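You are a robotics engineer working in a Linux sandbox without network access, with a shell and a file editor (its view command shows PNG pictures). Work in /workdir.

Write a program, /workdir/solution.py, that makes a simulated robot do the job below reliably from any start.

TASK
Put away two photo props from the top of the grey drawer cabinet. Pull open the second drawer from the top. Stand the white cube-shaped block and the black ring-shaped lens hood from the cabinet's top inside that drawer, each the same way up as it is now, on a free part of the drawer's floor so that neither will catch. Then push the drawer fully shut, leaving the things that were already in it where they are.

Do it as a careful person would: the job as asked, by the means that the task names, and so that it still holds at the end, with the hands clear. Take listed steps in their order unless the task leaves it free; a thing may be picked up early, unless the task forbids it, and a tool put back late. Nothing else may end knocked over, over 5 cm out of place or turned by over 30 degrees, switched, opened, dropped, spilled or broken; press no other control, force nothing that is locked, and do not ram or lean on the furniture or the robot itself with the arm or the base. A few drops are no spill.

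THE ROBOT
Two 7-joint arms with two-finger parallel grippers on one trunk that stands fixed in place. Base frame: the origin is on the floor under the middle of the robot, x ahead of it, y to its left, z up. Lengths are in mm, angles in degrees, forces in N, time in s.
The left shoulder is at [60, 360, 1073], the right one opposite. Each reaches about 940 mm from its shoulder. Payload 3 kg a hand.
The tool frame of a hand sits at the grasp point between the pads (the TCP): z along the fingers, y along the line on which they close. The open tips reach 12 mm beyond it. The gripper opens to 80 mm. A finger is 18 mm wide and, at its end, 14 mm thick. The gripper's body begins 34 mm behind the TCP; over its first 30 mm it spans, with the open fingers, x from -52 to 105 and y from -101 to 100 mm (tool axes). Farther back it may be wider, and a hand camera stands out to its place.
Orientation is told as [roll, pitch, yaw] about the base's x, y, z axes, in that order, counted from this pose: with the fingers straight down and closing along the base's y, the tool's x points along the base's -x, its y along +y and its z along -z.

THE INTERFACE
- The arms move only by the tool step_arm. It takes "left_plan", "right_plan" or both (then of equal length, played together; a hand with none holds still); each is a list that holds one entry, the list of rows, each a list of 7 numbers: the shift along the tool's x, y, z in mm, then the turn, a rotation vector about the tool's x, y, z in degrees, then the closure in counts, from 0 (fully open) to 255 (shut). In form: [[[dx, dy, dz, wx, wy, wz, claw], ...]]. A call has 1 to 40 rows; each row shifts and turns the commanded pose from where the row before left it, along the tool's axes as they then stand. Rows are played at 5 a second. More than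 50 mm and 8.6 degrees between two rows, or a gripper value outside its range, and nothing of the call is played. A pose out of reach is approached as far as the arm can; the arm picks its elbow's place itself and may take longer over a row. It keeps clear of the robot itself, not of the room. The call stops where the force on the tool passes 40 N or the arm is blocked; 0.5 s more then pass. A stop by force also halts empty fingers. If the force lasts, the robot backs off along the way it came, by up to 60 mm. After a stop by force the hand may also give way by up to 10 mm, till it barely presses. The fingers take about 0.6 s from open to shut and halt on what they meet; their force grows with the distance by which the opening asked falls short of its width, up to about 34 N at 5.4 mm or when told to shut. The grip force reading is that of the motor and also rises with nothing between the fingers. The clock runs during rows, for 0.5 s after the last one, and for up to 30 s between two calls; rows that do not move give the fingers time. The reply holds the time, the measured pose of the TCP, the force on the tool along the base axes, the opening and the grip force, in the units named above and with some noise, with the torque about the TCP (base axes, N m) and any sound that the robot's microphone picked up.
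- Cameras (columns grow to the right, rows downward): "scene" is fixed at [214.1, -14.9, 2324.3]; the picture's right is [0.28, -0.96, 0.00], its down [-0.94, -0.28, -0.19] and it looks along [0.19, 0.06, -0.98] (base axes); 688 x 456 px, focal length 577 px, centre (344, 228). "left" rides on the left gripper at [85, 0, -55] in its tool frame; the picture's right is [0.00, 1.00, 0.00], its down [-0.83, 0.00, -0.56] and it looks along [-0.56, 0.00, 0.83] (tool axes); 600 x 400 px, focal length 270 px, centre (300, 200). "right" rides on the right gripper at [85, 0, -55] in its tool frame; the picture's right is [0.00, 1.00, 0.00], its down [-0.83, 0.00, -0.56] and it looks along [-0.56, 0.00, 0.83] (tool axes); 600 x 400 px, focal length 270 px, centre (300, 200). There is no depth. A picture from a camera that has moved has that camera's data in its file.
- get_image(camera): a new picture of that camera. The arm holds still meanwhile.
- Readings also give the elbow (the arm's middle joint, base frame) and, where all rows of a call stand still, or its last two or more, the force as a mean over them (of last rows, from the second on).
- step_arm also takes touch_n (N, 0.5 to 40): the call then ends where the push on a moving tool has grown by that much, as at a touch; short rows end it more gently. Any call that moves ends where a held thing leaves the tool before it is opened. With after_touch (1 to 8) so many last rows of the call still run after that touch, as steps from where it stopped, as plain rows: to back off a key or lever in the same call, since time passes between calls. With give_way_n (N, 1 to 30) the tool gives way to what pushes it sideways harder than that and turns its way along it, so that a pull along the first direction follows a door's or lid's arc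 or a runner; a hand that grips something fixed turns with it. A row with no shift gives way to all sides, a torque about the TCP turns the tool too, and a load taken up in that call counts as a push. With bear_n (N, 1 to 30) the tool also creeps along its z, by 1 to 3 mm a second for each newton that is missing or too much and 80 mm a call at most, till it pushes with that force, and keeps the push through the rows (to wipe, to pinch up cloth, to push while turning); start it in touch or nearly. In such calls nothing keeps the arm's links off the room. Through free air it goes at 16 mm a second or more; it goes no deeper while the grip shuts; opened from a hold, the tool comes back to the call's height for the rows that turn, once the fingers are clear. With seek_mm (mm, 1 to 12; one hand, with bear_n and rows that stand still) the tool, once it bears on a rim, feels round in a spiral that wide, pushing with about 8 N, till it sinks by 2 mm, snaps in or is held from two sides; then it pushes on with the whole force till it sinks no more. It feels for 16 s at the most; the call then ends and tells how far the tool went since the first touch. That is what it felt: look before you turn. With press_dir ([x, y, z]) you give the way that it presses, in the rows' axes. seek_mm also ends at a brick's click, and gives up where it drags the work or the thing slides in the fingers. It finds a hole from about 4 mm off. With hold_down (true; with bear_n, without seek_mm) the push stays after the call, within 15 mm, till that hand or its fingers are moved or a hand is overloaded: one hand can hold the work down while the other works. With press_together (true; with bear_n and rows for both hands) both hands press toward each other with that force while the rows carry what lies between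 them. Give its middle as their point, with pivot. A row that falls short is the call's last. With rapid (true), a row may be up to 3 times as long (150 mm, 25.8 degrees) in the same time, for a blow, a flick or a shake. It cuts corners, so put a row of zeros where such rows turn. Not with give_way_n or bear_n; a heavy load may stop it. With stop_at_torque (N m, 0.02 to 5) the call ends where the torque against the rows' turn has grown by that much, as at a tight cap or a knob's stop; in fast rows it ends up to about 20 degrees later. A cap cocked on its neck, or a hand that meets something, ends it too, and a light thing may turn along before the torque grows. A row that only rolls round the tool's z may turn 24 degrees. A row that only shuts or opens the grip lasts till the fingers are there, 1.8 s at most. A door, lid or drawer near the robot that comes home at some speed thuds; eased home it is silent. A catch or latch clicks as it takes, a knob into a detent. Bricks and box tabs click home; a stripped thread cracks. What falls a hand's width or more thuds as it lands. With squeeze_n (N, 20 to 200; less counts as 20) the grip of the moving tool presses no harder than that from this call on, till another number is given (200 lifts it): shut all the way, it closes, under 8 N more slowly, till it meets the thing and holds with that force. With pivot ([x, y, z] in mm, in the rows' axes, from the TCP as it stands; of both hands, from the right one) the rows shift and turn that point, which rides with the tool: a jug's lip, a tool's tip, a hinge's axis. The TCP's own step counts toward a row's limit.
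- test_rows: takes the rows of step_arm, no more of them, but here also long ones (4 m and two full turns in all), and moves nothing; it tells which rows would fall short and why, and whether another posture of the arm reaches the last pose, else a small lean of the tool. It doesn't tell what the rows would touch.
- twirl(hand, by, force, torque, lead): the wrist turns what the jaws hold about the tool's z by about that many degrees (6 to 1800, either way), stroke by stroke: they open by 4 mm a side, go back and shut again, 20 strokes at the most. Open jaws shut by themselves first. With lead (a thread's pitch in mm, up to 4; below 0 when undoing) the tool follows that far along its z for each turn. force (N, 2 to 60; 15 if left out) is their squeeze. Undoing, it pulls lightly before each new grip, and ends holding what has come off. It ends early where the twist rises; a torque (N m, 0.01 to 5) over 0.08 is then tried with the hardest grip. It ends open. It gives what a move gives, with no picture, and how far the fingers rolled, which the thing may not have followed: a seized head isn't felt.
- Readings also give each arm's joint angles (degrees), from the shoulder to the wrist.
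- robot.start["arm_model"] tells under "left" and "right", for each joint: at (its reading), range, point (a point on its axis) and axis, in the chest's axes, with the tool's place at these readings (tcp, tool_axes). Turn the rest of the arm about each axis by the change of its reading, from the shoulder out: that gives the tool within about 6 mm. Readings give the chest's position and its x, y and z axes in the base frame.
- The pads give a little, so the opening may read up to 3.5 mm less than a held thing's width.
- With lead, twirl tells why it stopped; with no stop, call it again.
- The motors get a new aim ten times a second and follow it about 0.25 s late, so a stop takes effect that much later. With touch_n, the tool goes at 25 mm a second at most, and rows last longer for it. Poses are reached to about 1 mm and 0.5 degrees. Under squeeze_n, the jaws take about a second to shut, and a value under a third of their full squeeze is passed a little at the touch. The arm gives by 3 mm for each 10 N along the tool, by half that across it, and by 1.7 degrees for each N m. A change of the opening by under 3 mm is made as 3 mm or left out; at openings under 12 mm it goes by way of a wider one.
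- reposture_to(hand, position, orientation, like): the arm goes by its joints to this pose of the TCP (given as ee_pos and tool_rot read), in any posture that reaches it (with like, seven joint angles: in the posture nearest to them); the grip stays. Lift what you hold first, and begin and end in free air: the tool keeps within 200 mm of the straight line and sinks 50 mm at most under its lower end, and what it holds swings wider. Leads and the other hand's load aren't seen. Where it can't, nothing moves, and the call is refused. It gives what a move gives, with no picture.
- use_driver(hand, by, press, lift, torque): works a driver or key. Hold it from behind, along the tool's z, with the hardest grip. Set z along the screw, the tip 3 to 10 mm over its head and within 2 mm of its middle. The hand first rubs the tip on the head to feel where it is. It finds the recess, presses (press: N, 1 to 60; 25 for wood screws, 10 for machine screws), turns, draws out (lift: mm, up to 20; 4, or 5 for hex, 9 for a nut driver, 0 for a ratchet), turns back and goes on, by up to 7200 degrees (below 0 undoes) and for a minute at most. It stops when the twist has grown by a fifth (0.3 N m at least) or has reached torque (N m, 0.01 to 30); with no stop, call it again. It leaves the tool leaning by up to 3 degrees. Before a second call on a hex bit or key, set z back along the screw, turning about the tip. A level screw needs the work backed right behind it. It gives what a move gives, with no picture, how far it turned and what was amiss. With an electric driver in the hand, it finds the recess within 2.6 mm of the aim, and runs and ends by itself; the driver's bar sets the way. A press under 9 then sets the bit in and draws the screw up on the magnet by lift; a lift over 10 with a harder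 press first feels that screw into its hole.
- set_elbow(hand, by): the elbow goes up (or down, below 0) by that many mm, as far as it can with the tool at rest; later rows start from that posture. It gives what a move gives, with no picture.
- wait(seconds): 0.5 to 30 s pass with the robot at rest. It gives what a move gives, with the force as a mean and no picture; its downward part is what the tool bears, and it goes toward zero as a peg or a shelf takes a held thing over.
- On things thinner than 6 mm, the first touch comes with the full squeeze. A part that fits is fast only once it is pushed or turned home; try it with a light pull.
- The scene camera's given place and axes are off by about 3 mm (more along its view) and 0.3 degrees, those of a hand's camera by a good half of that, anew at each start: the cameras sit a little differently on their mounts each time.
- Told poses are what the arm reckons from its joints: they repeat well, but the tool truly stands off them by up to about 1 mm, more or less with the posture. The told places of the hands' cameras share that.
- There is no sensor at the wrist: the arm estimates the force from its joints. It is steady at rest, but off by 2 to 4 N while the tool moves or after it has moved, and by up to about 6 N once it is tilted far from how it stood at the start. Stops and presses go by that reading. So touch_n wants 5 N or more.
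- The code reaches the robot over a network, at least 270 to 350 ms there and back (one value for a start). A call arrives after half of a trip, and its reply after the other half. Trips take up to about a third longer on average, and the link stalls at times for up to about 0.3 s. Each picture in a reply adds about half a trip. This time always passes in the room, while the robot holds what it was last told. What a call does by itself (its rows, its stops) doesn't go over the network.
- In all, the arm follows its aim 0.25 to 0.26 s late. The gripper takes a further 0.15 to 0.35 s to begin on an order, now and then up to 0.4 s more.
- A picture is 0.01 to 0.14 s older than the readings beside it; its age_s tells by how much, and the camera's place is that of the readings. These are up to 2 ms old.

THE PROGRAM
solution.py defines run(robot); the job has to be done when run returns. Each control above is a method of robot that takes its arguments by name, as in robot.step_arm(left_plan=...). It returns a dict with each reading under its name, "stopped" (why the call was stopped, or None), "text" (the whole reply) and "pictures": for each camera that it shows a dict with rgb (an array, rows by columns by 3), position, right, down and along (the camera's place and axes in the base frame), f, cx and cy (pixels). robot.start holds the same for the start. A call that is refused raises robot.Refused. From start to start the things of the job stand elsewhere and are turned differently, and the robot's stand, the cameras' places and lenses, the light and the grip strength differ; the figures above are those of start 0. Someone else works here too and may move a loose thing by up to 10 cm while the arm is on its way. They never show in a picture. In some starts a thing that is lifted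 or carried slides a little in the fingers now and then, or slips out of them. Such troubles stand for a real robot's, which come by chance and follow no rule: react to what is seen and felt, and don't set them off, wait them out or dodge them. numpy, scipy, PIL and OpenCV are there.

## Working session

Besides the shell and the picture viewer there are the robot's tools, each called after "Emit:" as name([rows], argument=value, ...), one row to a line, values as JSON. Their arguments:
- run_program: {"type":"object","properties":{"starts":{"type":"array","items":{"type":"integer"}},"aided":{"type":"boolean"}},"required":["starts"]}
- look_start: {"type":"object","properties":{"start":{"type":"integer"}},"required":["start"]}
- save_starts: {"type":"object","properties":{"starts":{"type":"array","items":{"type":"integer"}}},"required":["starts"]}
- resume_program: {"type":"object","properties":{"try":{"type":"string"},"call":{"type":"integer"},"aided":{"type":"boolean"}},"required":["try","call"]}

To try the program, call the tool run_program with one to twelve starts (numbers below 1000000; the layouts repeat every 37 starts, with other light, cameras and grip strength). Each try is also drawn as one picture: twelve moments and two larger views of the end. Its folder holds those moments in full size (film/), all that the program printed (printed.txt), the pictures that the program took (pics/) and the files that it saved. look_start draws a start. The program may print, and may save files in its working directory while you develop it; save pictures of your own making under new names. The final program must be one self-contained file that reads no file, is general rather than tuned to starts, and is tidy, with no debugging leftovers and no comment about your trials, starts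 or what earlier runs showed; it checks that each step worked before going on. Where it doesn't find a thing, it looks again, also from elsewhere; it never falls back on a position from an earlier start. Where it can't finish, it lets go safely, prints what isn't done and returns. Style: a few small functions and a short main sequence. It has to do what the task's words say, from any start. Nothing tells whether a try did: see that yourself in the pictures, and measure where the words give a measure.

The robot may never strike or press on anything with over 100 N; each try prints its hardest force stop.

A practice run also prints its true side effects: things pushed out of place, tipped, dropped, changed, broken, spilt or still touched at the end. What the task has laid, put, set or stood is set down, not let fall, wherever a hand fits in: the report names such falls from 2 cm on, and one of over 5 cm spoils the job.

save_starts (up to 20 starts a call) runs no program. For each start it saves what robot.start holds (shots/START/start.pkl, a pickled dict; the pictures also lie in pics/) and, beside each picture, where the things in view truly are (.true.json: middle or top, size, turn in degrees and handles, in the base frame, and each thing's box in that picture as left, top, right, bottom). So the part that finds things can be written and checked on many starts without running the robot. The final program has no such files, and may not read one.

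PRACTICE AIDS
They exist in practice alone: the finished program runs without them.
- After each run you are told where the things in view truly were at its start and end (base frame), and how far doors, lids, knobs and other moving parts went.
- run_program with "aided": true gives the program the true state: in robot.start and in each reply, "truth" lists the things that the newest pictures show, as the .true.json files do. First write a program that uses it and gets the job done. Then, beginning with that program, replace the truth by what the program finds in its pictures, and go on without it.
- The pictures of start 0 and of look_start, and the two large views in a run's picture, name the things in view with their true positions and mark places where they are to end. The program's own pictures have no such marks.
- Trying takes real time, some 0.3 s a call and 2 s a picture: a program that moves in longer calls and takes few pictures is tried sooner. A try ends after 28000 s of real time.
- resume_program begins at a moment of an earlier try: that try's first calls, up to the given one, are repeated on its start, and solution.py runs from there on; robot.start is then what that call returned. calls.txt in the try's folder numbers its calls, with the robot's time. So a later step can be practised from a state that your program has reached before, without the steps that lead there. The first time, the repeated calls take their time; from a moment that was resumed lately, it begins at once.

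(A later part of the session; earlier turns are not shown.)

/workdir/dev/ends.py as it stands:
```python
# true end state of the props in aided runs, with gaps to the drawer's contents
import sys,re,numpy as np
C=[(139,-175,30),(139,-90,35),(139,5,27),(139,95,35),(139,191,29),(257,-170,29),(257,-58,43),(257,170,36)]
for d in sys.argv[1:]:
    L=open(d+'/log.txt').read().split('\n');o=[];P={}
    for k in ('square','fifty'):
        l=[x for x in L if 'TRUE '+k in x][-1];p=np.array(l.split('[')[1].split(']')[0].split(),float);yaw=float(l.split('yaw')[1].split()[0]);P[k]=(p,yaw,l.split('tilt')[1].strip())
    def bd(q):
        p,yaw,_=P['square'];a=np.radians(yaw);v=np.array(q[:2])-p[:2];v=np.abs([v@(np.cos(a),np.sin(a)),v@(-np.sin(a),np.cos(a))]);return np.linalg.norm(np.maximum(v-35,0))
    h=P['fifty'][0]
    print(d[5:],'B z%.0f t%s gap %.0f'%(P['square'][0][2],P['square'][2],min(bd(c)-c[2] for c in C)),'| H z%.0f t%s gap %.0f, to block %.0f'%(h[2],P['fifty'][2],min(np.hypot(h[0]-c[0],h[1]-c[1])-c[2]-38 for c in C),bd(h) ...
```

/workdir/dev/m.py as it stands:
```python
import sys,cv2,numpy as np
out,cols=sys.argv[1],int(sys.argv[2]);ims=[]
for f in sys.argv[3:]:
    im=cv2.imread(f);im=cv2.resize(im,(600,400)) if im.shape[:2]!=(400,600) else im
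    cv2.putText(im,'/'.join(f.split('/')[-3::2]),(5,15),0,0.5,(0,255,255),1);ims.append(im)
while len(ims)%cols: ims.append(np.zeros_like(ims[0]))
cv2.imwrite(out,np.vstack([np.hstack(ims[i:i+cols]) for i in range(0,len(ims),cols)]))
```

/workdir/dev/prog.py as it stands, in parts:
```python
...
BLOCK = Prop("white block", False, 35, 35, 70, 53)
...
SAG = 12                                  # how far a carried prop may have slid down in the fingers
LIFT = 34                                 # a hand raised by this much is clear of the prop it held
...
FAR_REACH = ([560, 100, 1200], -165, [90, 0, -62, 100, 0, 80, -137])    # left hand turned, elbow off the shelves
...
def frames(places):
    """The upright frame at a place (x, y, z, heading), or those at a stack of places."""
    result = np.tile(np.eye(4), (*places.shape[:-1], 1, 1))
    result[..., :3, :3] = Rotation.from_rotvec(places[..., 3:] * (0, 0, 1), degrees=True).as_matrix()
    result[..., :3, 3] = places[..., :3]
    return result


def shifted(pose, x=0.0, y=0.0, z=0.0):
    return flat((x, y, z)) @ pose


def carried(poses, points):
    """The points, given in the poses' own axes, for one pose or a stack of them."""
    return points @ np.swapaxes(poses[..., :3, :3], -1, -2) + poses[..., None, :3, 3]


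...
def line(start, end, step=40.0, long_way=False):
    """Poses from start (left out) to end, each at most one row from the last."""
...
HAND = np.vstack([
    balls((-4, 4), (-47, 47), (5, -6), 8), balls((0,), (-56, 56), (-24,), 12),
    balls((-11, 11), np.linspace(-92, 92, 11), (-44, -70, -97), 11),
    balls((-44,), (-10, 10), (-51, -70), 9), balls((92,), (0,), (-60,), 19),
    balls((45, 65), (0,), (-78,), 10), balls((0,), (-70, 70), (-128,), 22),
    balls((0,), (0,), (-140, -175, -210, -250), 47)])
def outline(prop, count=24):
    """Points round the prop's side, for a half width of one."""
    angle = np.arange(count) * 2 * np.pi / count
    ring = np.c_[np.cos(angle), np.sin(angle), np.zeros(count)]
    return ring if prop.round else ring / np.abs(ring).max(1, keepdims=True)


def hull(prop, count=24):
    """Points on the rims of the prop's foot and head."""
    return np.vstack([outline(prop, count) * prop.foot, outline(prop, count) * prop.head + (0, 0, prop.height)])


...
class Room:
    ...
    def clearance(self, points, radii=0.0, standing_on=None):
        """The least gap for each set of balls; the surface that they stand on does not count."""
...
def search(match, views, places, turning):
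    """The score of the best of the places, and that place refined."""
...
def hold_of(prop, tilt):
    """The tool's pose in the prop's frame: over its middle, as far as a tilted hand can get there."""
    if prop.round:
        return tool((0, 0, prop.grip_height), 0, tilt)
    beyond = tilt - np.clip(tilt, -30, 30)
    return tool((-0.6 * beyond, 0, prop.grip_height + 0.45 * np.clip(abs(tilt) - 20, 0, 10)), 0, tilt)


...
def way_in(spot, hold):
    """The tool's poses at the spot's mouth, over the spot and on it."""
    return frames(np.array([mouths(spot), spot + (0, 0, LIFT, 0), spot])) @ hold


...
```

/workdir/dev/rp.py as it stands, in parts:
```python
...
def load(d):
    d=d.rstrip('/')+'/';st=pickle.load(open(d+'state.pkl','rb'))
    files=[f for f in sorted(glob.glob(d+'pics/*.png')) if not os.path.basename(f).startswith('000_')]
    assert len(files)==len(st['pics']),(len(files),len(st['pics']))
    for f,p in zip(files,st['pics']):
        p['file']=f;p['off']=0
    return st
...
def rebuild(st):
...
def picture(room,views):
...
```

```bash
cd /workdir && cp dev/prog.py dev/prog_v8.py; python dev/ends.py runs/027_start35 runs/027_start72; python dev/t23.py runs/027_start35 runs/027_start72; cut -c1-190 runs/027_start72/log.txt | grep -v "search\|get_image\|find_prop " | awk '/plan_move left right lens hood/{f=1} f' | grep -v "^ *< \(take\|carry\|set_down\|survey\)" | head -75; python dev/m.py /tmp/m.png 3 runs/027_start72/film/0[4-9]*.png
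```

```text
027_start35 B z628 t0 gap 18 | H z614 t0 gap 11, to block 22 | 
027_start72 B z628 t0 gap 40 | H z614 t0 gap 7, to block 25 | lens hood: it slipped out of the fingers
027_start35 35 {'top': (92, 67), 'wall': (332, 64), 'shelf': (79, 67)}
027_start72 35 {'top': (67, 89), 'wall': (326, 88), 'shelf': (75, 88)}
   > plan_move left right lens hood [423.4  13.1 870.    0. ] None ()
   < plan_move None cpu 1.9
   #63 reposture_to l 0  t 145.3 [   9.2  176.  1199.9] F [0.0, -0.3, -0.6] gap 79.9 0.0 q [  81    0  -54  100    0   80 -138]  
   > plan_move left right lens hood [423.4  13.1 870.    0. ] None ()
   < plan_move Plan(m=66.3 left tilt=-46 place=[423.4  13.1 870.  150. ] spot=[230.  55. 870. 180.]) cpu 1.0
   > take Plan(m=66.3 left tilt=-46 place=[423.4  13.1 870.  150. ] spot=[230.  55. 870. 180.]) lens hood
     #64 step_arm l 12  t 150.3 [423.1  12.9 964.4] F [-1.2, -0.5, 3.0] gap 79.9 0.1 q [  25   72  -41   47   25   27 -159]  
     > look_again left lens hood [423.4  13.1 870.  150. ]
     < look_again [421.4  14.4 870.  150. ] cpu 0.1
     #66 step_arm l 1  t 152.0 [421.6  14.3 955.3] F [-1.3, -0.6, 1.9] gap 79.9 0.0 q [  26   72  -40   49   25   25 -159]  
     #67 step_arm l 12 {'touch_n': 7} t 156.0 [421.6  14.1 899.9] F [-0.2, -1.1, 2.6] gap 79.9 0.1 q [  24   78  -40   44   24   23 -156]  
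     #68 step_arm l 2 {'squeeze_n': 200} t 158.1 [422.   15.  901.5] F [-0.7, 0.0, 4.9] gap 69.1 37.3 q [  24   78  -39   45   24   23 -156]  
        TRUE fifty-five m [422.1  14.7 891. ] yaw 49.8 tilt 0
   > carry left lens hood pose[-0.2  0.  31.5] [230.  55. 870. 180.]
     #69 step_arm l 8  t 160.4 [351.   28.9 933.6] F [-0.1, -1.6, 1.6] gap 0.0 29.4 q [  44   68  -52   72   26   23 -143] stopped in row 5 (left hand): the held thing left the tool; the com
        TRUE fifty-five m [435.6  22.5 891. ] yaw 68.8 tilt 0
   > let_go left lens hood
     #70 step_arm l 2  t 162.4 [351.   28.9 933.4] F [-0.5, -1.1, 2.7] gap 80.1 0.0 q [  44   68  -52   72   26   23 -143]  
     #71 step_arm l 4 {'touch_n': 10} t 164.6 [351.2  29.  967. ] F [-0.3, -2.3, 1.2] gap 80.1 0.0 q [  45   65  -53   72   24   25 -144]  
   < let_go None cpu 0.0
   > survey left 0
     #72 step_arm l 10  t 167.4 [   9.4  176.5 1200. ] F [0.3, -0.4, 0.9] gap 80.1 0.0 q [  96   -1  -69  100   -1   80 -137]  
     #73 reposture_to l 0  t 173.5 [  -4.1  416.4 1220.2] F [0.2, 0.1, 0.3] gap 80.1 0.1 q [ 47 -44 -20 133 -14  89  78]  
     #74 step_arm l 10  t 176.4 [-131.1  139.5  945. ] F [0.8, 0.2, 0.8] gap 80.1 0.1 q [ 59  16 -21 118  27  52  66]  
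     #76 step_arm l 5  t 178.8 [-134.9  -60.8  944.8] F [1.2, 0.2, -0.4] gap 80.1 0.1 q [ 49  54 -18  55  31  76  74]  
     #78 step_arm l 9  t 182.0 [  -6.6   87.2 1280.6] F [0.8, -0.4, -0.5] gap 80.1 0.1 q [ 58  21 -33  64   1  95  73]  
     #80 step_arm l 3  t 184.1 [  -7.4  210.1 1281.9] F [0.5, 0.0, 0.6] gap 80.1 0.0 q [ 66  -8 -30  96 -14  89  81]  
     #82 step_arm l 5  t 186.5 [  -4.8  415.4 1219.7] F [0.9, -1.1, 0.1] gap 80.1 0.0 q [ 60 -48 -28 133 -20  92  85]  
     #83 reposture_to l 0  t 187.6 [  -4.2  416.1 1220.1] F [1.1, 0.2, 0.6] gap 80.1 0.1 q [ 55 -46 -25 133 -18  90  82]  
   > find_props Room {593:(View,View),870:(View,View)}
   < find_props {white block:[-48.9  59.3 593.    0.1],lens hood:[437.3  22.  870.    0. ]} cpu 3.1
   > plan_move left right lens hood [437.3  22.  870.    0. ] None ()
   < plan_move None cpu 1.4
   #84 reposture_to l 0  t 198.2 [   9.4  175.2 1200.2] F [0.7, 0.9, 0.8] gap 80.1 0.0 q [  81    1  -54   99    1   81 -138]  
   > plan_move left right lens hood [437.3  22.  870.    0. ] None ()
   < plan_move Plan(m=50.8 left tilt=-54 place=[437.3  22.  870.  165. ] spot=[305. 105. 870. 195.]) cpu 0.7
   > take Plan(m=50.8 left tilt=-54 place=[437.3  22.  870.  165. ] spot=[305. 105. 870. 195.]) lens hood
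     #85 step_arm l 12  t 203.0 [437.6  20.5 965.8] F [-1.5, -0.8, 2.4] gap 80.1 0.1 q [  27   78  -54   42   15   30 -130]  
     > look_again left lens hood [437.3  22.  870.  165. ]
     < look_again [436.2  22.1 870.  165. ] cpu 0.1
     #87 step_arm l 1  t 204.6 [436.1  22.2 956.1] F [-1.9, -1.5, 2.5] gap 80.1 0.0 q [  28   79  -54   43   14   30 -129]  
     #88 step_arm l 12 {'touch_n': 7} t 208.6 [436.6  22.3 899.2] F [-0.8, -2.1, 3.9] gap 80.1 0.0 q [  24   85  -53   37   13   29 -125]  
        TRUE fifty-five m [436.3  21.8 891. ] yaw 68.8 tilt 0
     #89 step_arm l 2 {'squeeze_n': 200} t 210.7 [437.1  22.9 898.7] F [-1.1, -1.5, 3.8] gap 68.6 37.4 q [  25   85  -53   38   13   28 -125]  
        TRUE fifty-five m [437.7  23.2 892. ] yaw 68.8 tilt 0
   > carry left lens hood pose[-0.7  0.  28.7] [305. 105. 870. 195.]
     #90 step_arm l 7  t 213.0 [306.4 105.4 932.8] F [-0.5, -1.9, 2.4] gap 68.6 37.7 q [  62   75  -70   84   17   43 -104]  
        TRUE fifty-five m [306.4 105.6 926. ] yaw 8.8 tilt 0
   > set_down left pose[-0.7  0.  28.7] [305. 105. 870. 195.]
     #91 step_arm l 15 {'touch_n': 7} t 216.6 [305.3 104.7 900.5] F [-1.4, -0.5, 3.6] gap 68.6 37.7 q [  61   77  -68   83   16   42 -101] stopped in row 14 (left hand): the force on the too
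        TRUE fifty-five m [305.7 104.9 893. ] yaw 8.8 tilt 0
     #92 step_arm l 2  t 218.2 [305.3 104.6 900.5] F [-1.4, -0.7, 3.0] gap 79.6 0.0 q [  61   77  -68   83   16   42 -101]  
        TRUE fifty-five m [305.7 104.9 892. ] yaw 8.8 tilt 2
     #93 step_arm l 7  t 220.4 [306.  106.1 972.2] F [-0.7, -1.9, 3.7] gap 79.6 0.0 q [  63   71  -72   84   15   44 -105]  
   > survey left 0
     #94 step_arm l 9  t 223.1 [   9.2  173.9 1199.5] F [1.6, -0.5, -0.6] gap 79.6 0.0 q [ 112    8  -89   99    8   81 -143]  
     #95 reposture_to l 0  t 229.3 [  -3.8  416.3 1219.8] F [0.1, -0.7, 0.9] gap 79.6 0.0 q [ 47 -44 -20 133 -14  89  77]  
     #96 step_arm l 10  t 232.1 [-131.5  140.7  944.5] F [0.9, 1.4, 2.0] gap 79.6 0.0 q [ 61  16 -23 118  27  52  66]  
     #98 step_arm l 5  t 234.5 [-132.2  -60.6  945.7] F [1.1, -0.7, 1.2] gap 79.6 0.1 q [ 49  54 -17  55  30  76  75]  
     #100 step_arm l 9  t 237.7 [  -8.2   87.7 1278.3] F [0.2, -0.9, 0.7] gap 79.6 0.0 q [ 58  20 -32  65   1  94  73]  
     #102 step_arm l 3  t 239.8 [  -6.5  211.  1281.8] F [0.6, 0.4, 1.4] gap 79.6 0.1 q [ 65  -8 -30  96 -14  89  80]  
     #104 step_arm l 5  t 242.9 [  -4.5  415.4 1220.4] F [1.7, -0.9, 1.5] gap 79.6 0.0 q [ 60 -47 -28 132 -20  92  85]  
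     #105 reposture_to l 0  t 244.8 [  -3.8  416.2 1220.5] F [1.2, -1.2, 2.4] gap 79.6 0.0 q [ 56 -46 -25 133 -18  91  83]  
   > find_props Room {593:(View,View),870:(View,View)}
   < find_props {white block:[-49.8  58.4 593.   90.4],lens hood:[308.2 103.8 870.    0. ]} cpu 3.0
   > plan_move left right lens hood [308.2 103.8 870.    0. ] None ()
   < plan_move Plan(m=90.0 left tilt=20 place=[308.2 103.8 870.   45. ] spot=[-145.3   42.   593.     0. ]) cpu 5.3
   > take Plan(m=90.0 left tilt=20 place=[308.2 103.8 870.   45. ] spot=[-145.3   42.   593.     0. ]) lens hood
     #106 step_arm l 12  t 256.3 [306.5 102.  965.6] F [-0.1, -2.6, 2.5] gap 79.6 0.0 q [ 31  58 -36  53  11  78  96]  
     > look_again left lens hood [308.2 103.8 870.   45. ]
     < look_again [306.6 105.3 870.   45. ] cpu 0.1
     #108 step_arm l 1  t 258.0 [306.6 105.1 955.3] F [-0.6, -1.0, 1.8] gap 79.6 0.0 q [ 32  57 -36  57  11  75  96]  
     #109 step_arm l 12 {'touch_n': 7} t 261.2 [307.  104.9 899.7] F [1.0, -1.2, 1.8] gap 79.6 0.0 q [ 31  61 -35  59  11  70  97]  
     #110 step_arm l 2 {'squeeze_n': 200} t 263.1 [307.  104.9 899.6] F [0.9, -1.2, 1.7] gap 67.8 37.8 q [ 31  61 -35  59  11  70  97]  
        TRUE fifty-five m [306.4 104.2 893. ] yaw 8.8 tilt 2
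```

View /tmp/m.png

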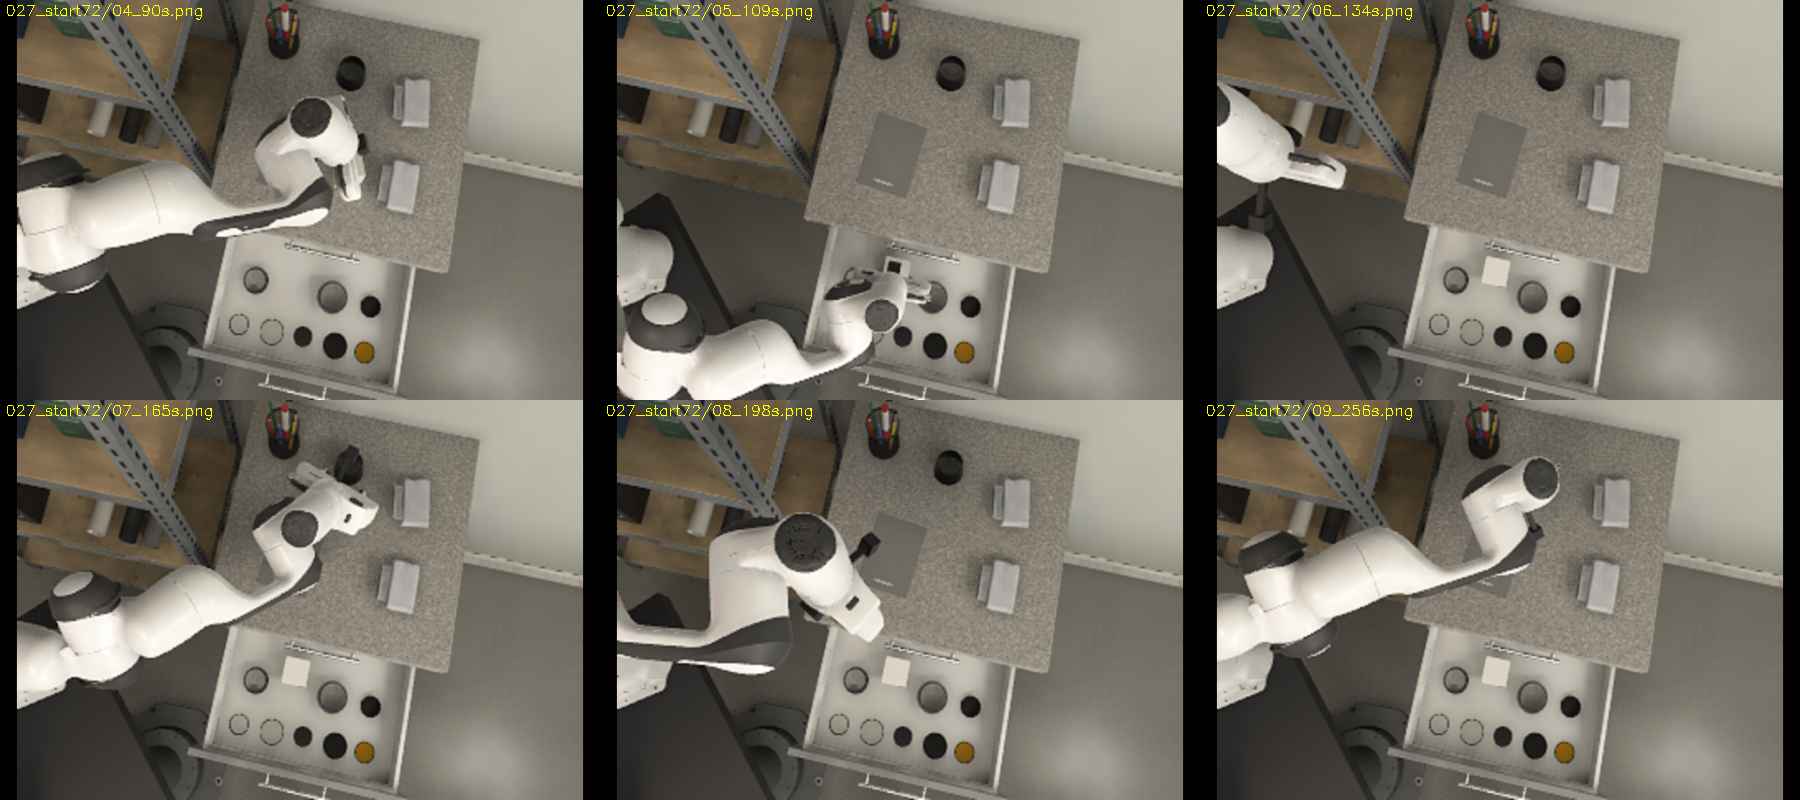

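```bash
cd /workdir
export OMP_NUM_THREADS=1 OPENBLAS_NUM_THREADS=1; nproc; python dev/t10.py $(seq 0 17) > /tmp/a.txt 2>&1 & python dev/t10.py $(seq 18 36) > /tmp/b.txt 2>&1; wait; cat /tmp/a.txt /tmp/b.txt | grep -B3 "FAIL\|EXC\|FAR" | cut -c1-120
```

```text
1
    lens  l m 107 tilt -30 [340.8  24.  150. ] [-175.   62.  593. -100.] gaps 16 25 4 cpu 1.0
ease 21 J3 -31
32 [450.0, 507.0] 400
   EXC Trouble('no viewpoint is in reach')
--
35 [677.0, -30.0] 400
    white l m 150 tilt 10 [186.7 -17.  291. ] [-73.  92. 593.  20.] gaps 39 29 16 cpu 3.8
ease 24 J3 -42
   FAR
```

Emit:
run_program(starts=[1025,1026,1027,1028,1029,1030,1032,1033,1034,1035,1002,1004], aided=true)

```text
start 1025: the program ran to its end; ended at 307 s after 119 calls; force stops 0; side effects: none; picture: runs/028_start1025/film.png
truly, at the start (base frame, mm): second gear cabinet drawer middle [876.0, 240.0, 609.0], slid to 0.0 (shut 0.0, open 445.0); square display block middle [907.0, 226.0, 905.0], turned 25.0 degrees; fifty-five millimetre lens hood middle [940.0, 433.0, 891.0], turned 23.0 degrees; grey card middle [767.0, 301.0, 871.0], turned -51.0 degrees; boxed flash middle [520.0, 704.0, 1177.0], turned -42.0 degrees; pen middle [882.0, 529.0, 945.0], turned 46.0 degrees
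truly, at the end (base frame, mm): second gear cabinet drawer middle [876.0, 240.0, 609.0], slid to -0.0 (shut 0.0, open 445.0)
truly, parts that move: second gear cabinet drawer slides from 0 (shut) to 445 (open) mm: 0 at the start, 0 to 399.6 on the way, -0 at the end; top gear cabinet drawer slides from 0 (shut) to 445 (open) mm: 0 at the start, 0 to 0 on the way, 0 at the end; third gear cabinet drawer slides from 0 (shut) to 445 (open) mm: 0 at the start, 0 to 0 on the way, 0 at the end; bottom gear cabinet drawer slides from 0 (shut) to 445 (open) mm: 0 at the start, 0 to 0 on the way, 0 at the end

start 1026: the program ran to its end; ended at 290 s after 120 calls; force stops 0; side effects: none; picture: runs/028_start1026/film.png
truly, at the start (base frame, mm): second gear cabinet drawer middle [805.0, 240.0, 609.0], slid to 0.0 (shut 0.0, open 445.0); square display block middle [764.0, 160.0, 905.0], turned -126.0 degrees; fifty-five millimetre lens hood middle [871.0, 390.0, 891.0], turned -94.0 degrees; grey card middle [696.0, 301.0, 871.0], turned -51.0 degrees; boxed flash middle [449.0, 704.0, 1177.0], turned -42.0 degrees; pen middle [811.0, 529.0, 945.0], turned 46.0 degrees; pencil middle [840.0, 517.0, 959.0], turned 105.0 degrees; pen middle [803.0, 555.0, 945.0], turned -16.0 degrees
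truly, at the end (base frame, mm): second gear cabinet drawer middle [805.0, 240.0, 609.0], slid to -0.0 (shut 0.0, open 445.0)
truly, parts that move: second gear cabinet drawer slides from 0 (shut) to 445 (open) mm: 0 at the start, 0 to 368.8 on the way, -0 at the end; top gear cabinet drawer slides from 0 (shut) to 445 (open) mm: 0 at the start, 0 to 0 on the way, 0 at the end; third gear cabinet drawer slides from 0 (shut) to 445 (open) mm: 0 at the start, 0 to 0 on the way, 0 at the end; bottom gear cabinet drawer slides from 0 (shut) to 445 (open) mm: 0 at the start, 0 to 0 on the way, 0 at the end
white block: it slipped out of the fingers

start 1027: the program ran to its end; ended at 310 s after 121 calls; force stops 0; side effects: none; picture: runs/028_start1027/film.png
truly, at the start (base frame, mm): second gear cabinet drawer middle [876.0, 240.0, 609.0], slid to 0.0 (shut 0.0, open 445.0); square display block middle [861.0, 1.0, 905.0], turned -18.0 degrees; fifty-five millimetre lens hood middle [923.0, 265.0, 891.0], turned -142.0 degrees; grey card middle [767.0, 301.0, 871.0], turned -51.0 degrees
truly, at the end (base frame, mm): second gear cabinet drawer middle [876.0, 240.0, 609.0], slid to -0.0 (shut 0.0, open 445.0)
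truly, parts that move: second gear cabinet drawer slides from 0 (shut) to 445 (open) mm: 0 at the start, 0 to 397.2 on the way, -0 at the end; top gear cabinet drawer slides from 0 (shut) to 445 (open) mm: 0 at the start, 0 to 0 on the way, 0 at the end; third gear cabinet drawer slides from 0 (shut) to 445 (open) mm: 0 at the start, 0 to 0 on the way, 0 at the end; bottom gear cabinet drawer slides from 0 (shut) to 445 (open) mm: 0 at the start, 0 to 0 on the way, 0 at the end

start 1028: the program ran to its end; ended at 320 s after 129 calls; force stops 1, the hardest at 40 N; side effects: none; picture: runs/028_start1028/film.png
truly, at the start (base frame, mm): second gear cabinet drawer middle [841.0, 275.0, 609.0], slid to 0.0 (shut 0.0, open 445.0); square display block middle [615.0, 241.0, 905.0], turned 9.0 degrees; fifty-five millimetre lens hood middle [871.0, 308.0, 891.0], turned 143.0 degrees; grey card middle [732.0, 336.0, 871.0], turned -51.0 degrees; pen middle [846.0, 564.0, 945.0], turned 46.0 degrees
truly, at the end (base frame, mm): second gear cabinet drawer middle [841.0, 275.0, 609.0], slid to -0.0 (shut 0.0, open 445.0)
truly, parts that move: second gear cabinet drawer slides from 0 (shut) to 445 (open) mm: 0 at the start, 0 to 399.1 on the way, -0 at the end; top gear cabinet drawer slides from 0 (shut) to 445 (open) mm: 0 at the start, 0 to 0 on the way, 0 at the end; third gear cabinet drawer slides from 0 (shut) to 445 (open) mm: 0 at the start, 0 to 0 on the way, 0 at the end; bottom gear cabinet drawer slides from 0 (shut) to 445 (open) mm: 0 at the start, 0 to 0 on the way, 0 at the end
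drawer: stopped in row 2 (left hand): the force on the tool passed its limit at 40 N (the readings are from after the stop); the commanded pose is now the measured one
white block: it slipped out of the fingers

start 1029: the program ran to its end; ended at 246 s after 101 calls; force stops 0; side effects: none; picture: runs/028_start1029/film.png
truly, at the start (base frame, mm): second gear cabinet drawer middle [805.0, 240.0, 609.0], slid to 0.0 (shut 0.0, open 445.0); square display block middle [634.0, 166.0, 905.0], turned 135.0 degrees; fifty-five millimetre lens hood middle [886.0, 306.0, 891.0], turned 61.0 degrees; grey card middle [697.0, 301.0, 871.0], turned -51.0 degrees; pen middle [811.0, 529.0, 945.0], turned 46.0 degrees; pen middle [804.0, 554.0, 945.0], turned -16.0 degrees; pencil middle [840.0, 517.0, 959.0], turned 105.0 degrees
truly, at the end (base frame, mm): second gear cabinet drawer middle [805.0, 240.0, 609.0], slid to 0.0 (shut 0.0, open 445.0)
truly, parts that move: second gear cabinet drawer slides from 0 (shut) to 445 (open) mm: 0 at the start, 0 to 368.8 on the way, 0 at the end; top gear cabinet drawer slides from 0 (shut) to 445 (open) mm: 0 at the start, 0 to 0 on the way, 0 at the end; third gear cabinet drawer slides from 0 (shut) to 445 (open) mm: 0 at the start, 0 to 0 on the way, 0 at the end; bottom gear cabinet drawer slides from 0 (shut) to 445 (open) mm: 0 at the start, 0 to 0 on the way, 0 at the end

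start 1030: the program ran to its end; ended at 170 s after 80 calls; force stops 0; side effects: display block tipped; hood was pushed out of place; rear cap was pushed out of place; display block was dropped, not set down; picture: runs/028_start1030/film.png
truly, at the start (base frame, mm): second gear cabinet drawer middle [876.0, 311.0, 609.0], slid to 0.0 (shut 0.0, open 445.0); square display block middle [876.0, 43.0, 905.0], turned 88.0 degrees; fifty-five millimetre lens hood middle [936.0, 405.0, 891.0], turned -35.0 degrees; grey card middle [767.0, 371.0, 871.0], turned -51.0 degrees; boxed flash middle [520.0, 774.0, 1177.0], turned -42.0 degrees
truly, at the end (base frame, mm): second gear cabinet drawer middle [594.0, 28.0, 609.0], slid to 399.5 (shut 0.0, open 445.0); square display block middle [510.0, -29.0, 634.0], turned -114.0 degrees; second gear cabinet drawer inside top [639.0, 73.0, 593.0], turned -45.0 degrees; fifty-five millimetre lens hood middle [936.0, 405.0, 891.0], turned -35.0 degrees
truly, parts that move: second gear cabinet drawer slides from 0 (shut) to 445 (open) mm: 0 at the start, 0 to 399.5 on the way, 399.5 at the end; top gear cabinet drawer slides from 0 (shut) to 445 (open) mm: 0 at the start, 0 to 0 on the way, 0 at the end; third gear cabinet drawer slides from 0 (shut) to 445 (open) mm: 0 at the start, 0 to 0 on the way, 0 at the end; bottom gear cabinet drawer slides from 0 (shut) to 445 (open) mm: 0 at the start, 0 to 0 on the way, 0 at the end
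white block: it slipped out of the fingers
Not done: standing the props in it, shutting the drawer, drawing the hand back (the white block cannot be moved there)

start 1032: the program ran to its end; ended at 262 s after 98 calls; force stops 0; side effects: none; picture: runs/028_start1032/film.png
truly, at the start (base frame, mm): second gear cabinet drawer middle [841.0, 275.0, 609.0], slid to 0.0 (shut 0.0, open 445.0); square display block middle [810.0, 229.0, 905.0], turned 67.0 degrees; fifty-five millimetre lens hood middle [908.0, 381.0, 891.0], turned -6.0 degrees; grey card middle [732.0, 336.0, 871.0], turned -51.0 degrees
truly, at the end (base frame, mm): second gear cabinet drawer middle [841.0, 275.0, 609.0], slid to 0.0 (shut 0.0, open 445.0)
truly, parts that move: second gear cabinet drawer slides from 0 (shut) to 445 (open) mm: 0 at the start, 0 to 397.3 on the way, 0 at the end; top gear cabinet drawer slides from 0 (shut) to 445 (open) mm: 0 at the start, 0 to 0 on the way, 0 at the end; third gear cabinet drawer slides from 0 (shut) to 445 (open) mm: 0 at the start, 0 to 0 on the way, 0 at the end; bottom gear cabinet drawer slides from 0 (shut) to 445 (open) mm: 0 at the start, 0 to 0 on the way, 0 at the end

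start 1033: the program ran to its end; ended at 252 s after 98 calls; force stops 0; side effects: none; picture: runs/028_start1033/film.png
truly, at the start (base frame, mm): second gear cabinet drawer middle [841.0, 275.0, 609.0], slid to 0.0 (shut 0.0, open 445.0); square display block middle [686.0, 153.0, 905.0], turned 53.0 degrees; fifty-five millimetre lens hood middle [841.0, 424.0, 891.0], turned -37.0 degrees; grey card middle [732.0, 336.0, 871.0], turned -51.0 degrees; boxed flash middle [484.0, 739.0, 1177.0], turned -42.0 degrees
truly, at the end (base frame, mm): second gear cabinet drawer middle [841.0, 275.0, 609.0], slid to -0.0 (shut 0.0, open 445.0)
truly, parts that move: second gear cabinet drawer slides from 0 (shut) to 445 (open) mm: 0 at the start, 0 to 397.2 on the way, -0 at the end; top gear cabinet drawer slides from 0 (shut) to 445 (open) mm: 0 at the start, 0 to 0 on the way, 0 at the end; third gear cabinet drawer slides from 0 (shut) to 445 (open) mm: 0 at the start, 0 to 0 on the way, 0 at the end; bottom gear cabinet drawer slides from 0 (shut) to 445 (open) mm: 0 at the start, 0 to 0 on the way, 0 at the end

start 1034: the program ran to its end; ended at 307 s after 125 calls; force stops 0; side effects: none; picture: runs/028_start1034/film.png
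truly, at the start (base frame, mm): second gear cabinet drawer middle [841.0, 134.0, 609.0], slid to 0.0 (shut 0.0, open 445.0); square display block middle [821.0, 90.0, 905.0], turned -114.0 degrees; fifty-five millimetre lens hood middle [965.0, 278.0, 891.0], turned 4.0 degrees; grey card middle [732.0, 195.0, 871.0], turned -51.0 degrees; pen middle [846.0, 423.0, 945.0], turned 46.0 degrees; pencil middle [875.0, 411.0, 959.0], turned 105.0 degrees; pen middle [839.0, 448.0, 945.0], turned -16.0 degrees; boxed flash middle [484.0, 598.0, 1177.0], turned -42.0 degrees; pencil middle [858.0, 473.0, 959.0], turned -74.0 degrees; pen middle [894.0, 434.0, 945.0], turned 163.0 degrees; marker pen middle [880.0, 452.0, 941.0], turned -28.0 degrees; pen pot middle [867.0, 442.0, 919.0], turned -135.0 degrees
truly, at the end (base frame, mm): second gear cabinet drawer middle [841.0, 134.0, 609.0], slid to -0.0 (shut 0.0, open 445.0); boxed flash middle [484.0, 598.0, 1177.0], turned -42.0 degrees
truly, parts that move: second gear cabinet drawer slides from 0 (shut) to 445 (open) mm: 0 at the start, 0 to 350.1 on the way, -0 at the end; top gear cabinet drawer slides from 0 (shut) to 445 (open) mm: 0 at the start, 0 to 0 on the way, 0 at the end; third gear cabinet drawer slides from 0 (shut) to 445 (open) mm: 0 at the start, 0 to 0 on the way, 0 at the end; bottom gear cabinet drawer slides from 0 (shut) to 445 (open) mm: 0 at the start, 0 to 0 on the way, 0 at the end

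start 1035: the program ran to its end; ended at 303 s after 121 calls; force stops 0; side effects: none; picture: runs/028_start1035/film.png
truly, at the start (base frame, mm): second gear cabinet drawer middle [841.0, 346.0, 609.0], slid to 0.0 (shut 0.0, open 445.0); square display block middle [858.0, 69.0, 905.0], turned -110.0 degrees; fifty-five millimetre lens hood middle [751.0, 217.0, 891.0], turned -128.0 degrees; grey card middle [732.0, 407.0, 871.0], turned -51.0 degrees
truly, at the end (base frame, mm): second gear cabinet drawer middle [841.0, 346.0, 609.0], slid to 0.0 (shut 0.0, open 445.0)
truly, parts that move: second gear cabinet drawer slides from 0 (shut) to 445 (open) mm: 0 at the start, 0 to 399.1 on the way, 0 at the end; top gear cabinet drawer slides from 0 (shut) to 445 (open) mm: 0 at the start, 0 to 0 on the way, 0 at the end; third gear cabinet drawer slides from 0 (shut) to 445 (open) mm: 0 at the start, 0 to 0 on the way, 0 at the end; bottom gear cabinet drawer slides from 0 (shut) to 445 (open) mm: 0 at the start, 0 to 0 on the way, 0 at the end

start 1002: the program ran to its end; ended at 245 s after 98 calls; force stops 0; side effects: none; picture: runs/028_start1002/film.png
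truly, at the start (base frame, mm): second gear cabinet drawer middle [911.0, 275.0, 609.0], slid to 0.0 (shut 0.0, open 445.0); square display block middle [867.0, 51.0, 905.0], turned -150.0 degrees; fifty-five millimetre lens hood middle [897.0, 239.0, 891.0], turned -163.0 degrees; grey card middle [803.0, 336.0, 871.0], turned -51.0 degrees
truly, at the end (base frame, mm): second gear cabinet drawer middle [911.0, 275.0, 609.0], slid to -0.0 (shut 0.0, open 445.0)
truly, parts that move: second gear cabinet drawer slides from 0 (shut) to 445 (open) mm: 0 at the start, 0 to 396.4 on the way, -0 at the end; top gear cabinet drawer slides from 0 (shut) to 445 (open) mm: 0 at the start, 0 to 0 on the way, 0 at the end; third gear cabinet drawer slides from 0 (shut) to 445 (open) mm: 0 at the start, 0 to 0 on the way, 0 at the end; bottom gear cabinet drawer slides from 0 (shut) to 445 (open) mm: 0 at the start, 0 to 0 on the way, 0 at the end

start 1004: the program ran to its end; ended at 310 s after 119 calls; force stops 0; side effects: none; picture: runs/028_start1004/film.png
truly, at the start (base frame, mm): second gear cabinet drawer middle [841.0, 205.0, 609.0], slid to 0.0 (shut 0.0, open 445.0); square display block middle [680.0, 98.0, 905.0], turned 14.0 degrees; fifty-five millimetre lens hood middle [887.0, 322.0, 891.0], turned -29.0 degrees; grey card middle [732.0, 265.0, 871.0], turned -51.0 degrees; boxed flash middle [484.0, 668.0, 1177.0], turned -42.0 degrees
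truly, at the end (base frame, mm): second gear cabinet drawer middle [841.0, 205.0, 609.0], slid to -0.0 (shut 0.0, open 445.0); boxed flash middle [484.0, 668.0, 1177.0], turned -42.0 degrees
truly, parts that move: second gear cabinet drawer slides from 0 (shut) to 445 (open) mm: 0 at the start, 0 to 385.9 on the way, -0 at the end; top gear cabinet drawer slides from 0 (shut) to 445 (open) mm: 0 at the start, 0 to 0 on the way, 0 at the end; third gear cabinet drawer slides from 0 (shut) to 445 (open) mm: 0 at the start, 0 to 0 on the way, 0 at the end; bottom gear cabinet drawer slides from 0 (shut) to 445 (open) mm: 0 at the start, 0 to 0 on the way, 0 at the end
white block: it slipped out of the fingers
```

```bash
cd /workdir; python dev/ends.py runs/028*; cut -c1-210 runs/028_start1030/log.txt | grep -v "search\|get_image\|find_prop " | grep -A8 "> carry" | head -40; echo; cut -c1-230 runs/028_start1028/log.txt | grep -B7 -A3 "passed its limit" | head -24
```

```text
028_start1002 B z628 t0 gap 33 | H z614 t0 gap 26, to block 34 | 
028_start1004 B z628 t0 gap 23 | H z614 t0 gap 25, to block 30 | white block: it slipped out of the fingers
028_start1025 B z628 t0 gap 27 | H z614 t0 gap 21, to block 23 | 
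028_start1026 B z628 t0 gap 32 | H z614 t0 gap 20, to block 26 | white block: it slipped out of the fingers
028_start1027 B z628 t0 gap 23 | H z614 t0 gap 31, to block 25 | 
028_start1028 B z628 t0 gap 27 | H z614 t0 gap 16, to block 43 | drawer: stopped in row 2 (left hand): the force on the tool passed its limit at 40 N (the readings a
028_start1029 B z628 t0 gap 37 | H z614 t0 gap 19, to block 20 | 
028_start1030 B z634 t90 gap 335 | H z891 t0 gap 37, to block 525 | white block: it slipped out of the fingers; Not done: standing the props in it, shutting the drawer,
028_start1032 B z628 t0 gap 26 | H z614 t0 gap 27, to block 29 | 
028_start1033 B z628 t0 gap 25 | H z614 t0 gap 22, to block 36 | 
028_start1034 B z628 t0 gap 33 | H z614 t0 gap 8, to block 25 | 
028_start1035 B z628 t0 gap 27 | H z614 t0 gap 24, to block 26 | 
   > carry left white block pose[ 9.4  0.  57.1] [ 80.   5. 870. 193.]
     #42 step_arm l 13  t 100.6 [  45.6 -121.7  986.9] F [1.6, -0.4, -0.1] gap 0.0 26.7 q [  35   42  -18   82  -40   26 -105] stopped in row 7 (left hand): the held thing left the tool; the commanded pose is n
        TRUE square displ [-237.4   11.3  637. ] yaw 40.8 tilt 91
   < carry bool cpu 0.0
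   > let_go left white block
     #43 step_arm l 2  t 102.6 [  45.8 -121.5  987. ] F [1.9, -0.4, -0.4] gap 79.8 0.1 q [  35   42  -18   82  -40   26 -105]  
        TRUE square displ [-267.7   22.   634. ] yaw 20.8 tilt 90
     #44 step_arm l 4 {'touch_n': 10} t 104.8 [  46.3 -121.3 1020.5] F [1.5, -1.0, -1.9] gap 79.8 0.0 q [  34   40  -17   82  -39   29 -108]  
   < let_go None cpu 0.0

     #10 step_arm l 5  t 19.8 [-34.8   5.6 640.9] F [-1.0, 1.3, -1.0] gap 32.4 0.0 q [ 68  76 -36  92 -64  34  66]  
     #11 step_arm l 8 {'touch_n': 9} t 22.3 [ -1.3   0.5 626. ] F [-1.0, 0.8, 0.6] gap 32.4 0.0 q [ 64  80 -37  87 -64  33  65]  
     #12 step_arm l 2 {'give_way_n': 4, 'squeeze_n': 20} t 25.2 [ -2.1   0.7 625. ] F [-1.6, -0.2, 0.1] gap 11.7 18.8 q [ 64  80 -37  87 -64  33  65]  
   < take_handle None cpu 0.0
   > pull left
     > roll_on_handle left 18
       > run_drawer left 110
         #13 step_arm l 8 {'give_way_n': 8, 'touch_n': 30} t 26.9 [ -3.2   1.1 625.2] F [3.5, 2.3, -0.2] gap 11.7 18.9 q [ 64  80 -37  87 -64  34  65] stopped in row 2 (left hand): the force on the tool passed its limit at 40 N (t
            TRUE handle [  0.1  -0.3 625. ] frame yaw 45.18
       ! run_drawer Trouble('stopped in row 2 (left hand): the force on the tool passed its limit at 40 N (the readings are from after the stop); the commanded pose is now the measured one')
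     ! roll_on_handle Trouble('stopped in row 2 (left hand): the force on the tool passed its limit at 40 N (the readings are from after the stop); the commanded pose is now the measured one')
   ! pull Trouble('stopped in row 2 (left hand): the force on the tool passed its limit at 40 N (the readings are from after the stop); the commanded pose is now the measured one')
   > leave_handle left
     #14 step_arm l 2  t 28.5 [ -6.2   0.9 625.4] F [0.8, 1.6, -0.1] gap 32.7 0.0 q [ 64  80 -37  87 -63  34  65]  
     #15 step_arm l 2  t 29.7 [-37.    7.4 640.3] F [0.2, 1.1, -0.7] gap 32.7 0.1 q [ 68  76 -36  92 -63  35  66]  
```

```bash
cd /workdir && cat dev/carry.py | head -40; python dev/carry.py runs/02[2578]* runs/019* runs/020* 2>/dev/null | grep -i "slip\|left the" | cut -c1-220 | head -40
```

```text
import sys,re
for d in sys.argv[1:]:
    L=open(d+'/log.txt').read().split('\n');out=[]
    for i,l in enumerate(L):
        if '> carry' in l:
            g0=[re.search(r'gap (\S+) (\S+)',x) for x in L[i-8:i]];g0=[g for g in g0 if g][-1]
            tilt=[re.search(r'tilt=(\S+)',x) for x in L[:i] if '> take' in x or '> pick_up' in x][-1].group(1)
            seg=[]
            for x in L[i+1:]:
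                if re.match(r'\s*([<!] set_down|> let_go)',x):break
                seg.append(x)
            lv=593 if ' 593. ' in l else 870;hz=float(l.split('pose[')[1].split(']')[0].split()[2])
            s='%s t%s g%s/%s'%('B' if 'block' in l else 'H',tilt,g0.group(1),g0.group(2))
            for x in seg:
                if 'left the tool' in x: s+=' SLIP(%s)'%re.search(r'row (\d+)',x).group(1)
                elif 'touch_n' in x: s+=' sag%.0f g%s'%(float(re.search(r't \S+ \[(.*?)\]',x).group(1).split()[2])-lv-hz,re.search(r'gap (\S+)',x).group(1))
            out.append(s)
    print(d[5:],' | '.join(out))
022_start537 B t0 g69.8/33.5 sag-0 g69.8 | H t-30 g68.6/33.0 SLIP(5) | H t-30 g68.6/33.1 sag6 g65.9
027_start72 B t20 g70.0/37.6 sag0 g70.0 | H t-46 g69.1/37.3 SLIP(5) | H t-54 g68.6/37.4 sag2 g68.6 | H t20 g67.8/37.8 sag-1 g67.8
028_start1004 B t10 g70.0/36.0 SLIP(13) | B t10 g70.0/35.8 sag-0 g70.0 | H t-20 g70.7/36.3 sag2 g70.0
028_start1026 B t10 g69.6/39.0 SLIP(5) | B t20 g70.0/39.1 sag-0 g70.0 | H t-10 g66.8/39.1 sag2 g66.5
028_start1028 B t0 g69.9/37.8 SLIP(6) | B t0 g69.9/38.3 sag-0 g69.9 | H t10 g66.9/38.1 sag1 g66.9
028_start1030 B t-46 g69.9/42.7 SLIP(7)
```

```bash
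cd /workdir && cut -c1-210 runs/028_start1030/log.txt | grep -v "search\|get_image\|find_prop " | grep -B14 -A1 "> carry" | head -20; ls runs/028_start1030/film; python dev/carry.py runs/01[2-9]* runs/02[0-8]* 2>/dev/null > /tmp/c.txt; python - <<'E'
import re,collections
n=collections.Counter();k=collections.Counter();runs=0;rs=0
for l in open('/tmp/c.txt'):
    runs+=1;rs+='SLIP' in l
    for c in l.split(' ',1)[1].split('|'):
        m=re.search(r'([BH]) t(\S+)',c)
        if m: key=(m.group(1),abs(float(m.group(2)))>31);n[key]+=1;k[key]+='SLIP' in c
print(runs,rs,n,k)
E
grep SLIP /tmp/c.txt | sed 's/ sag[^|]*//g; s/ g[0-9.\/]*//g' | cut -c1-150
```

```text
     #36 reposture_to l 0  t 80.9 [-154.   317.5 1219.5] F [0.1, -0.1, -0.7] gap 80.0 0.1 q [ 54 -46 -24 133 -17  90  82]  
   < survey {593:(View,View),870:(View,View)} cpu 0.2
   > find_props Room {593:(View,View),870:(View,View)}
   < find_props {white block:[  41.7 -189.5  870.    43. ],lens hood:[341.7  24.5 870.    0. ]} cpu 2.4
   > plan_move left right white block [  41.7 -189.5  870.    43. ] lens hood ()
   < plan_move Plan(m=61.0 left tilt=-46 place=[  41.7 -189.5  870.   133. ] spot=[ 80.   5. 870. 193.]) cpu 1.5
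   > take Plan(m=61.0 left tilt=-46 place=[  41.7 -189.5  870.   133. ] spot=[ 80.   5. 870. 193.]) white block
     #37 step_arm l 28  t 91.4 [  31.8 -183.5  992.8] F [2.3, 0.4, 0.0] gap 80.0 0.1 q [  24   50   -4   70  -37   20 -129]  
     > look_again left white block [  41.7 -189.5  870.   133. ]
     < look_again [  41.2 -187.   870.   133. ] cpu 0.1
     #39 step_arm l 1  t 93.0 [  34.4 -179.6  982.9] F [1.8, -0.1, 1.1] gap 80.0 0.1 q [  24   50   -4   71  -38   19 -128]  
     #40 step_arm l 12 {'touch_n': 7} t 96.2 [  34.8 -180.   926.9] F [1.8, -0.4, 1.5] gap 80.0 0.1 q [  25   56   -6   69  -39   16 -124]  
     #41 step_arm l 2 {'squeeze_n': 200} t 98.3 [  34.9 -180.   927.1] F [2.0, -0.2, 1.4] gap 69.9 42.7 q [  25   55   -6   69  -39   16 -124]  
   < take pose[ 9.4  0.  57.1] cpu 0.2
   > carry left white block pose[ 9.4  0.  57.1] [ 80.   5. 870. 193.]
     #42 step_arm l 13  t 100.6 [  45.6 -121.7  986.9] F [1.6, -0.4, -0.1] gap 0.0 26.7 q [  35   42  -18   82  -40   26 -105] stopped in row 7 (left hand): the held thing left the tool; the commanded pose is n
00_0s.png
01_12s.png
02_24s.png
03_35s.png
04_53s.png
05_64s.png
06_91s.png
07_105s.png
08_118s.png
09_134s.png
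10_153s.png
11_170s.png
4 0 Counter() Counter()
```

View /workdir/runs/028_start1030/film.png

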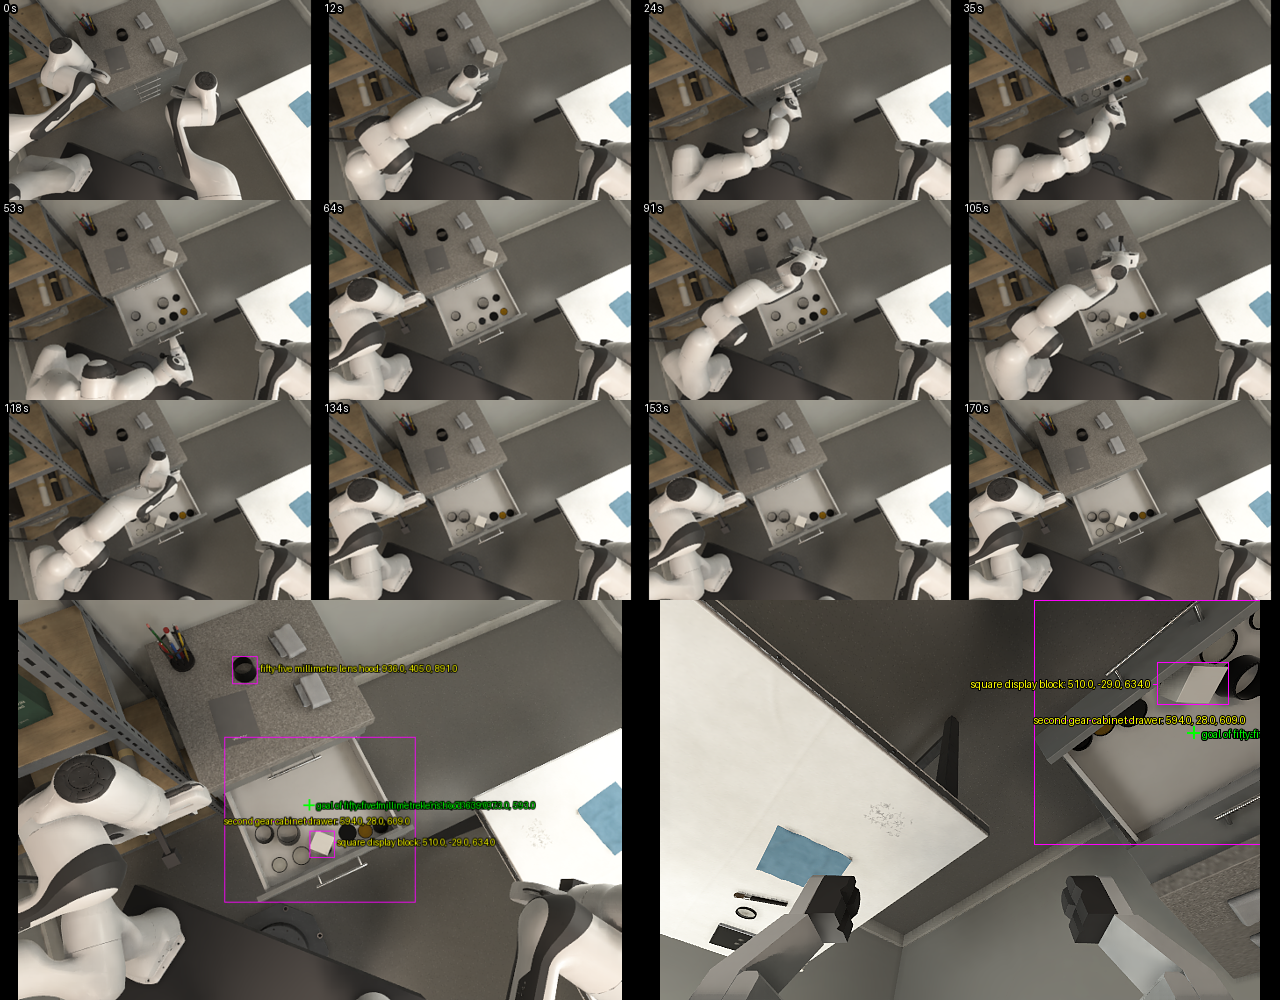

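```bash
cd /workdir && for d in runs/01[7-9]* runs/02[0-8]*; do [ -f $d/log.txt ] && python dev/carry.py $d 2>/dev/null; done > /tmp/c.txt; python - <<'E'
import re,collections
n=collections.Counter();k=collections.Counter();runs=0;rs=0
for l in open('/tmp/c.txt'):
    runs+=1;rs+='SLIP' in l
    for c in l.split(' ',1)[1].split('|'):
        m=re.search(r'([BH]) t(\S+)',c)
        if m: key=(m.group(1),abs(float(m.group(2)))>31);n[key]+=1;k[key]+='SLIP' in c
print(runs,rs,n,k)
E
cat > dev/t34.py <<'E'
import sys;sys.path.insert(0,'dev')
from rp import *
import t10
d='runs/028_start1030';s=1030%37
st=load(d)
room,views,places,waiting,P=next(rebuild(st))
cv2.imwrite('/tmp/map.png',cv2.resize(picture(room,views),None,fx=2,fy=2))
place=np.array([41.2,-187,870,133]);hold=hold_of(BLOCK,-46);prop=BLOCK
lifted=shifted(frames(place)@hold,z=LIFT);end=way_in(np.array([80,5,870,193.]),hold)[0]
load_=carried(np.linalg.inv(hold), np.vstack([hull(prop), outline(prop) * prop.foot - (0, 0, SAG)]))
fine=line(lifted,end,10)
print(room.clearance(carried(fine,HAND[:,:3]),HAND[:,3]));print(room.clearance(carried(fine,load_)))
E
python dev/t34.py
```

```text
77 12 Counter({('B', False): 78, ('H', False): 76, ('B', True): 14, ('H', True): 6}) Counter({('B', False): 7, ('H', False): 3, ('B', True): 1, ('H', True): 1})
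[40.4 46.2 52.3 61.2 61.6 56.5 52.3 51.2 50.3 50.5 53.4 58.8 62.8 69.7 77.1 77.1 77.1 77.1 77.1]
[ 0.   3.5  2.5  2.5  0.   0.   3.5  5.6 18.  22.  22.  22.  22.  22.  22.  22.  22.  22.  22. ]
```

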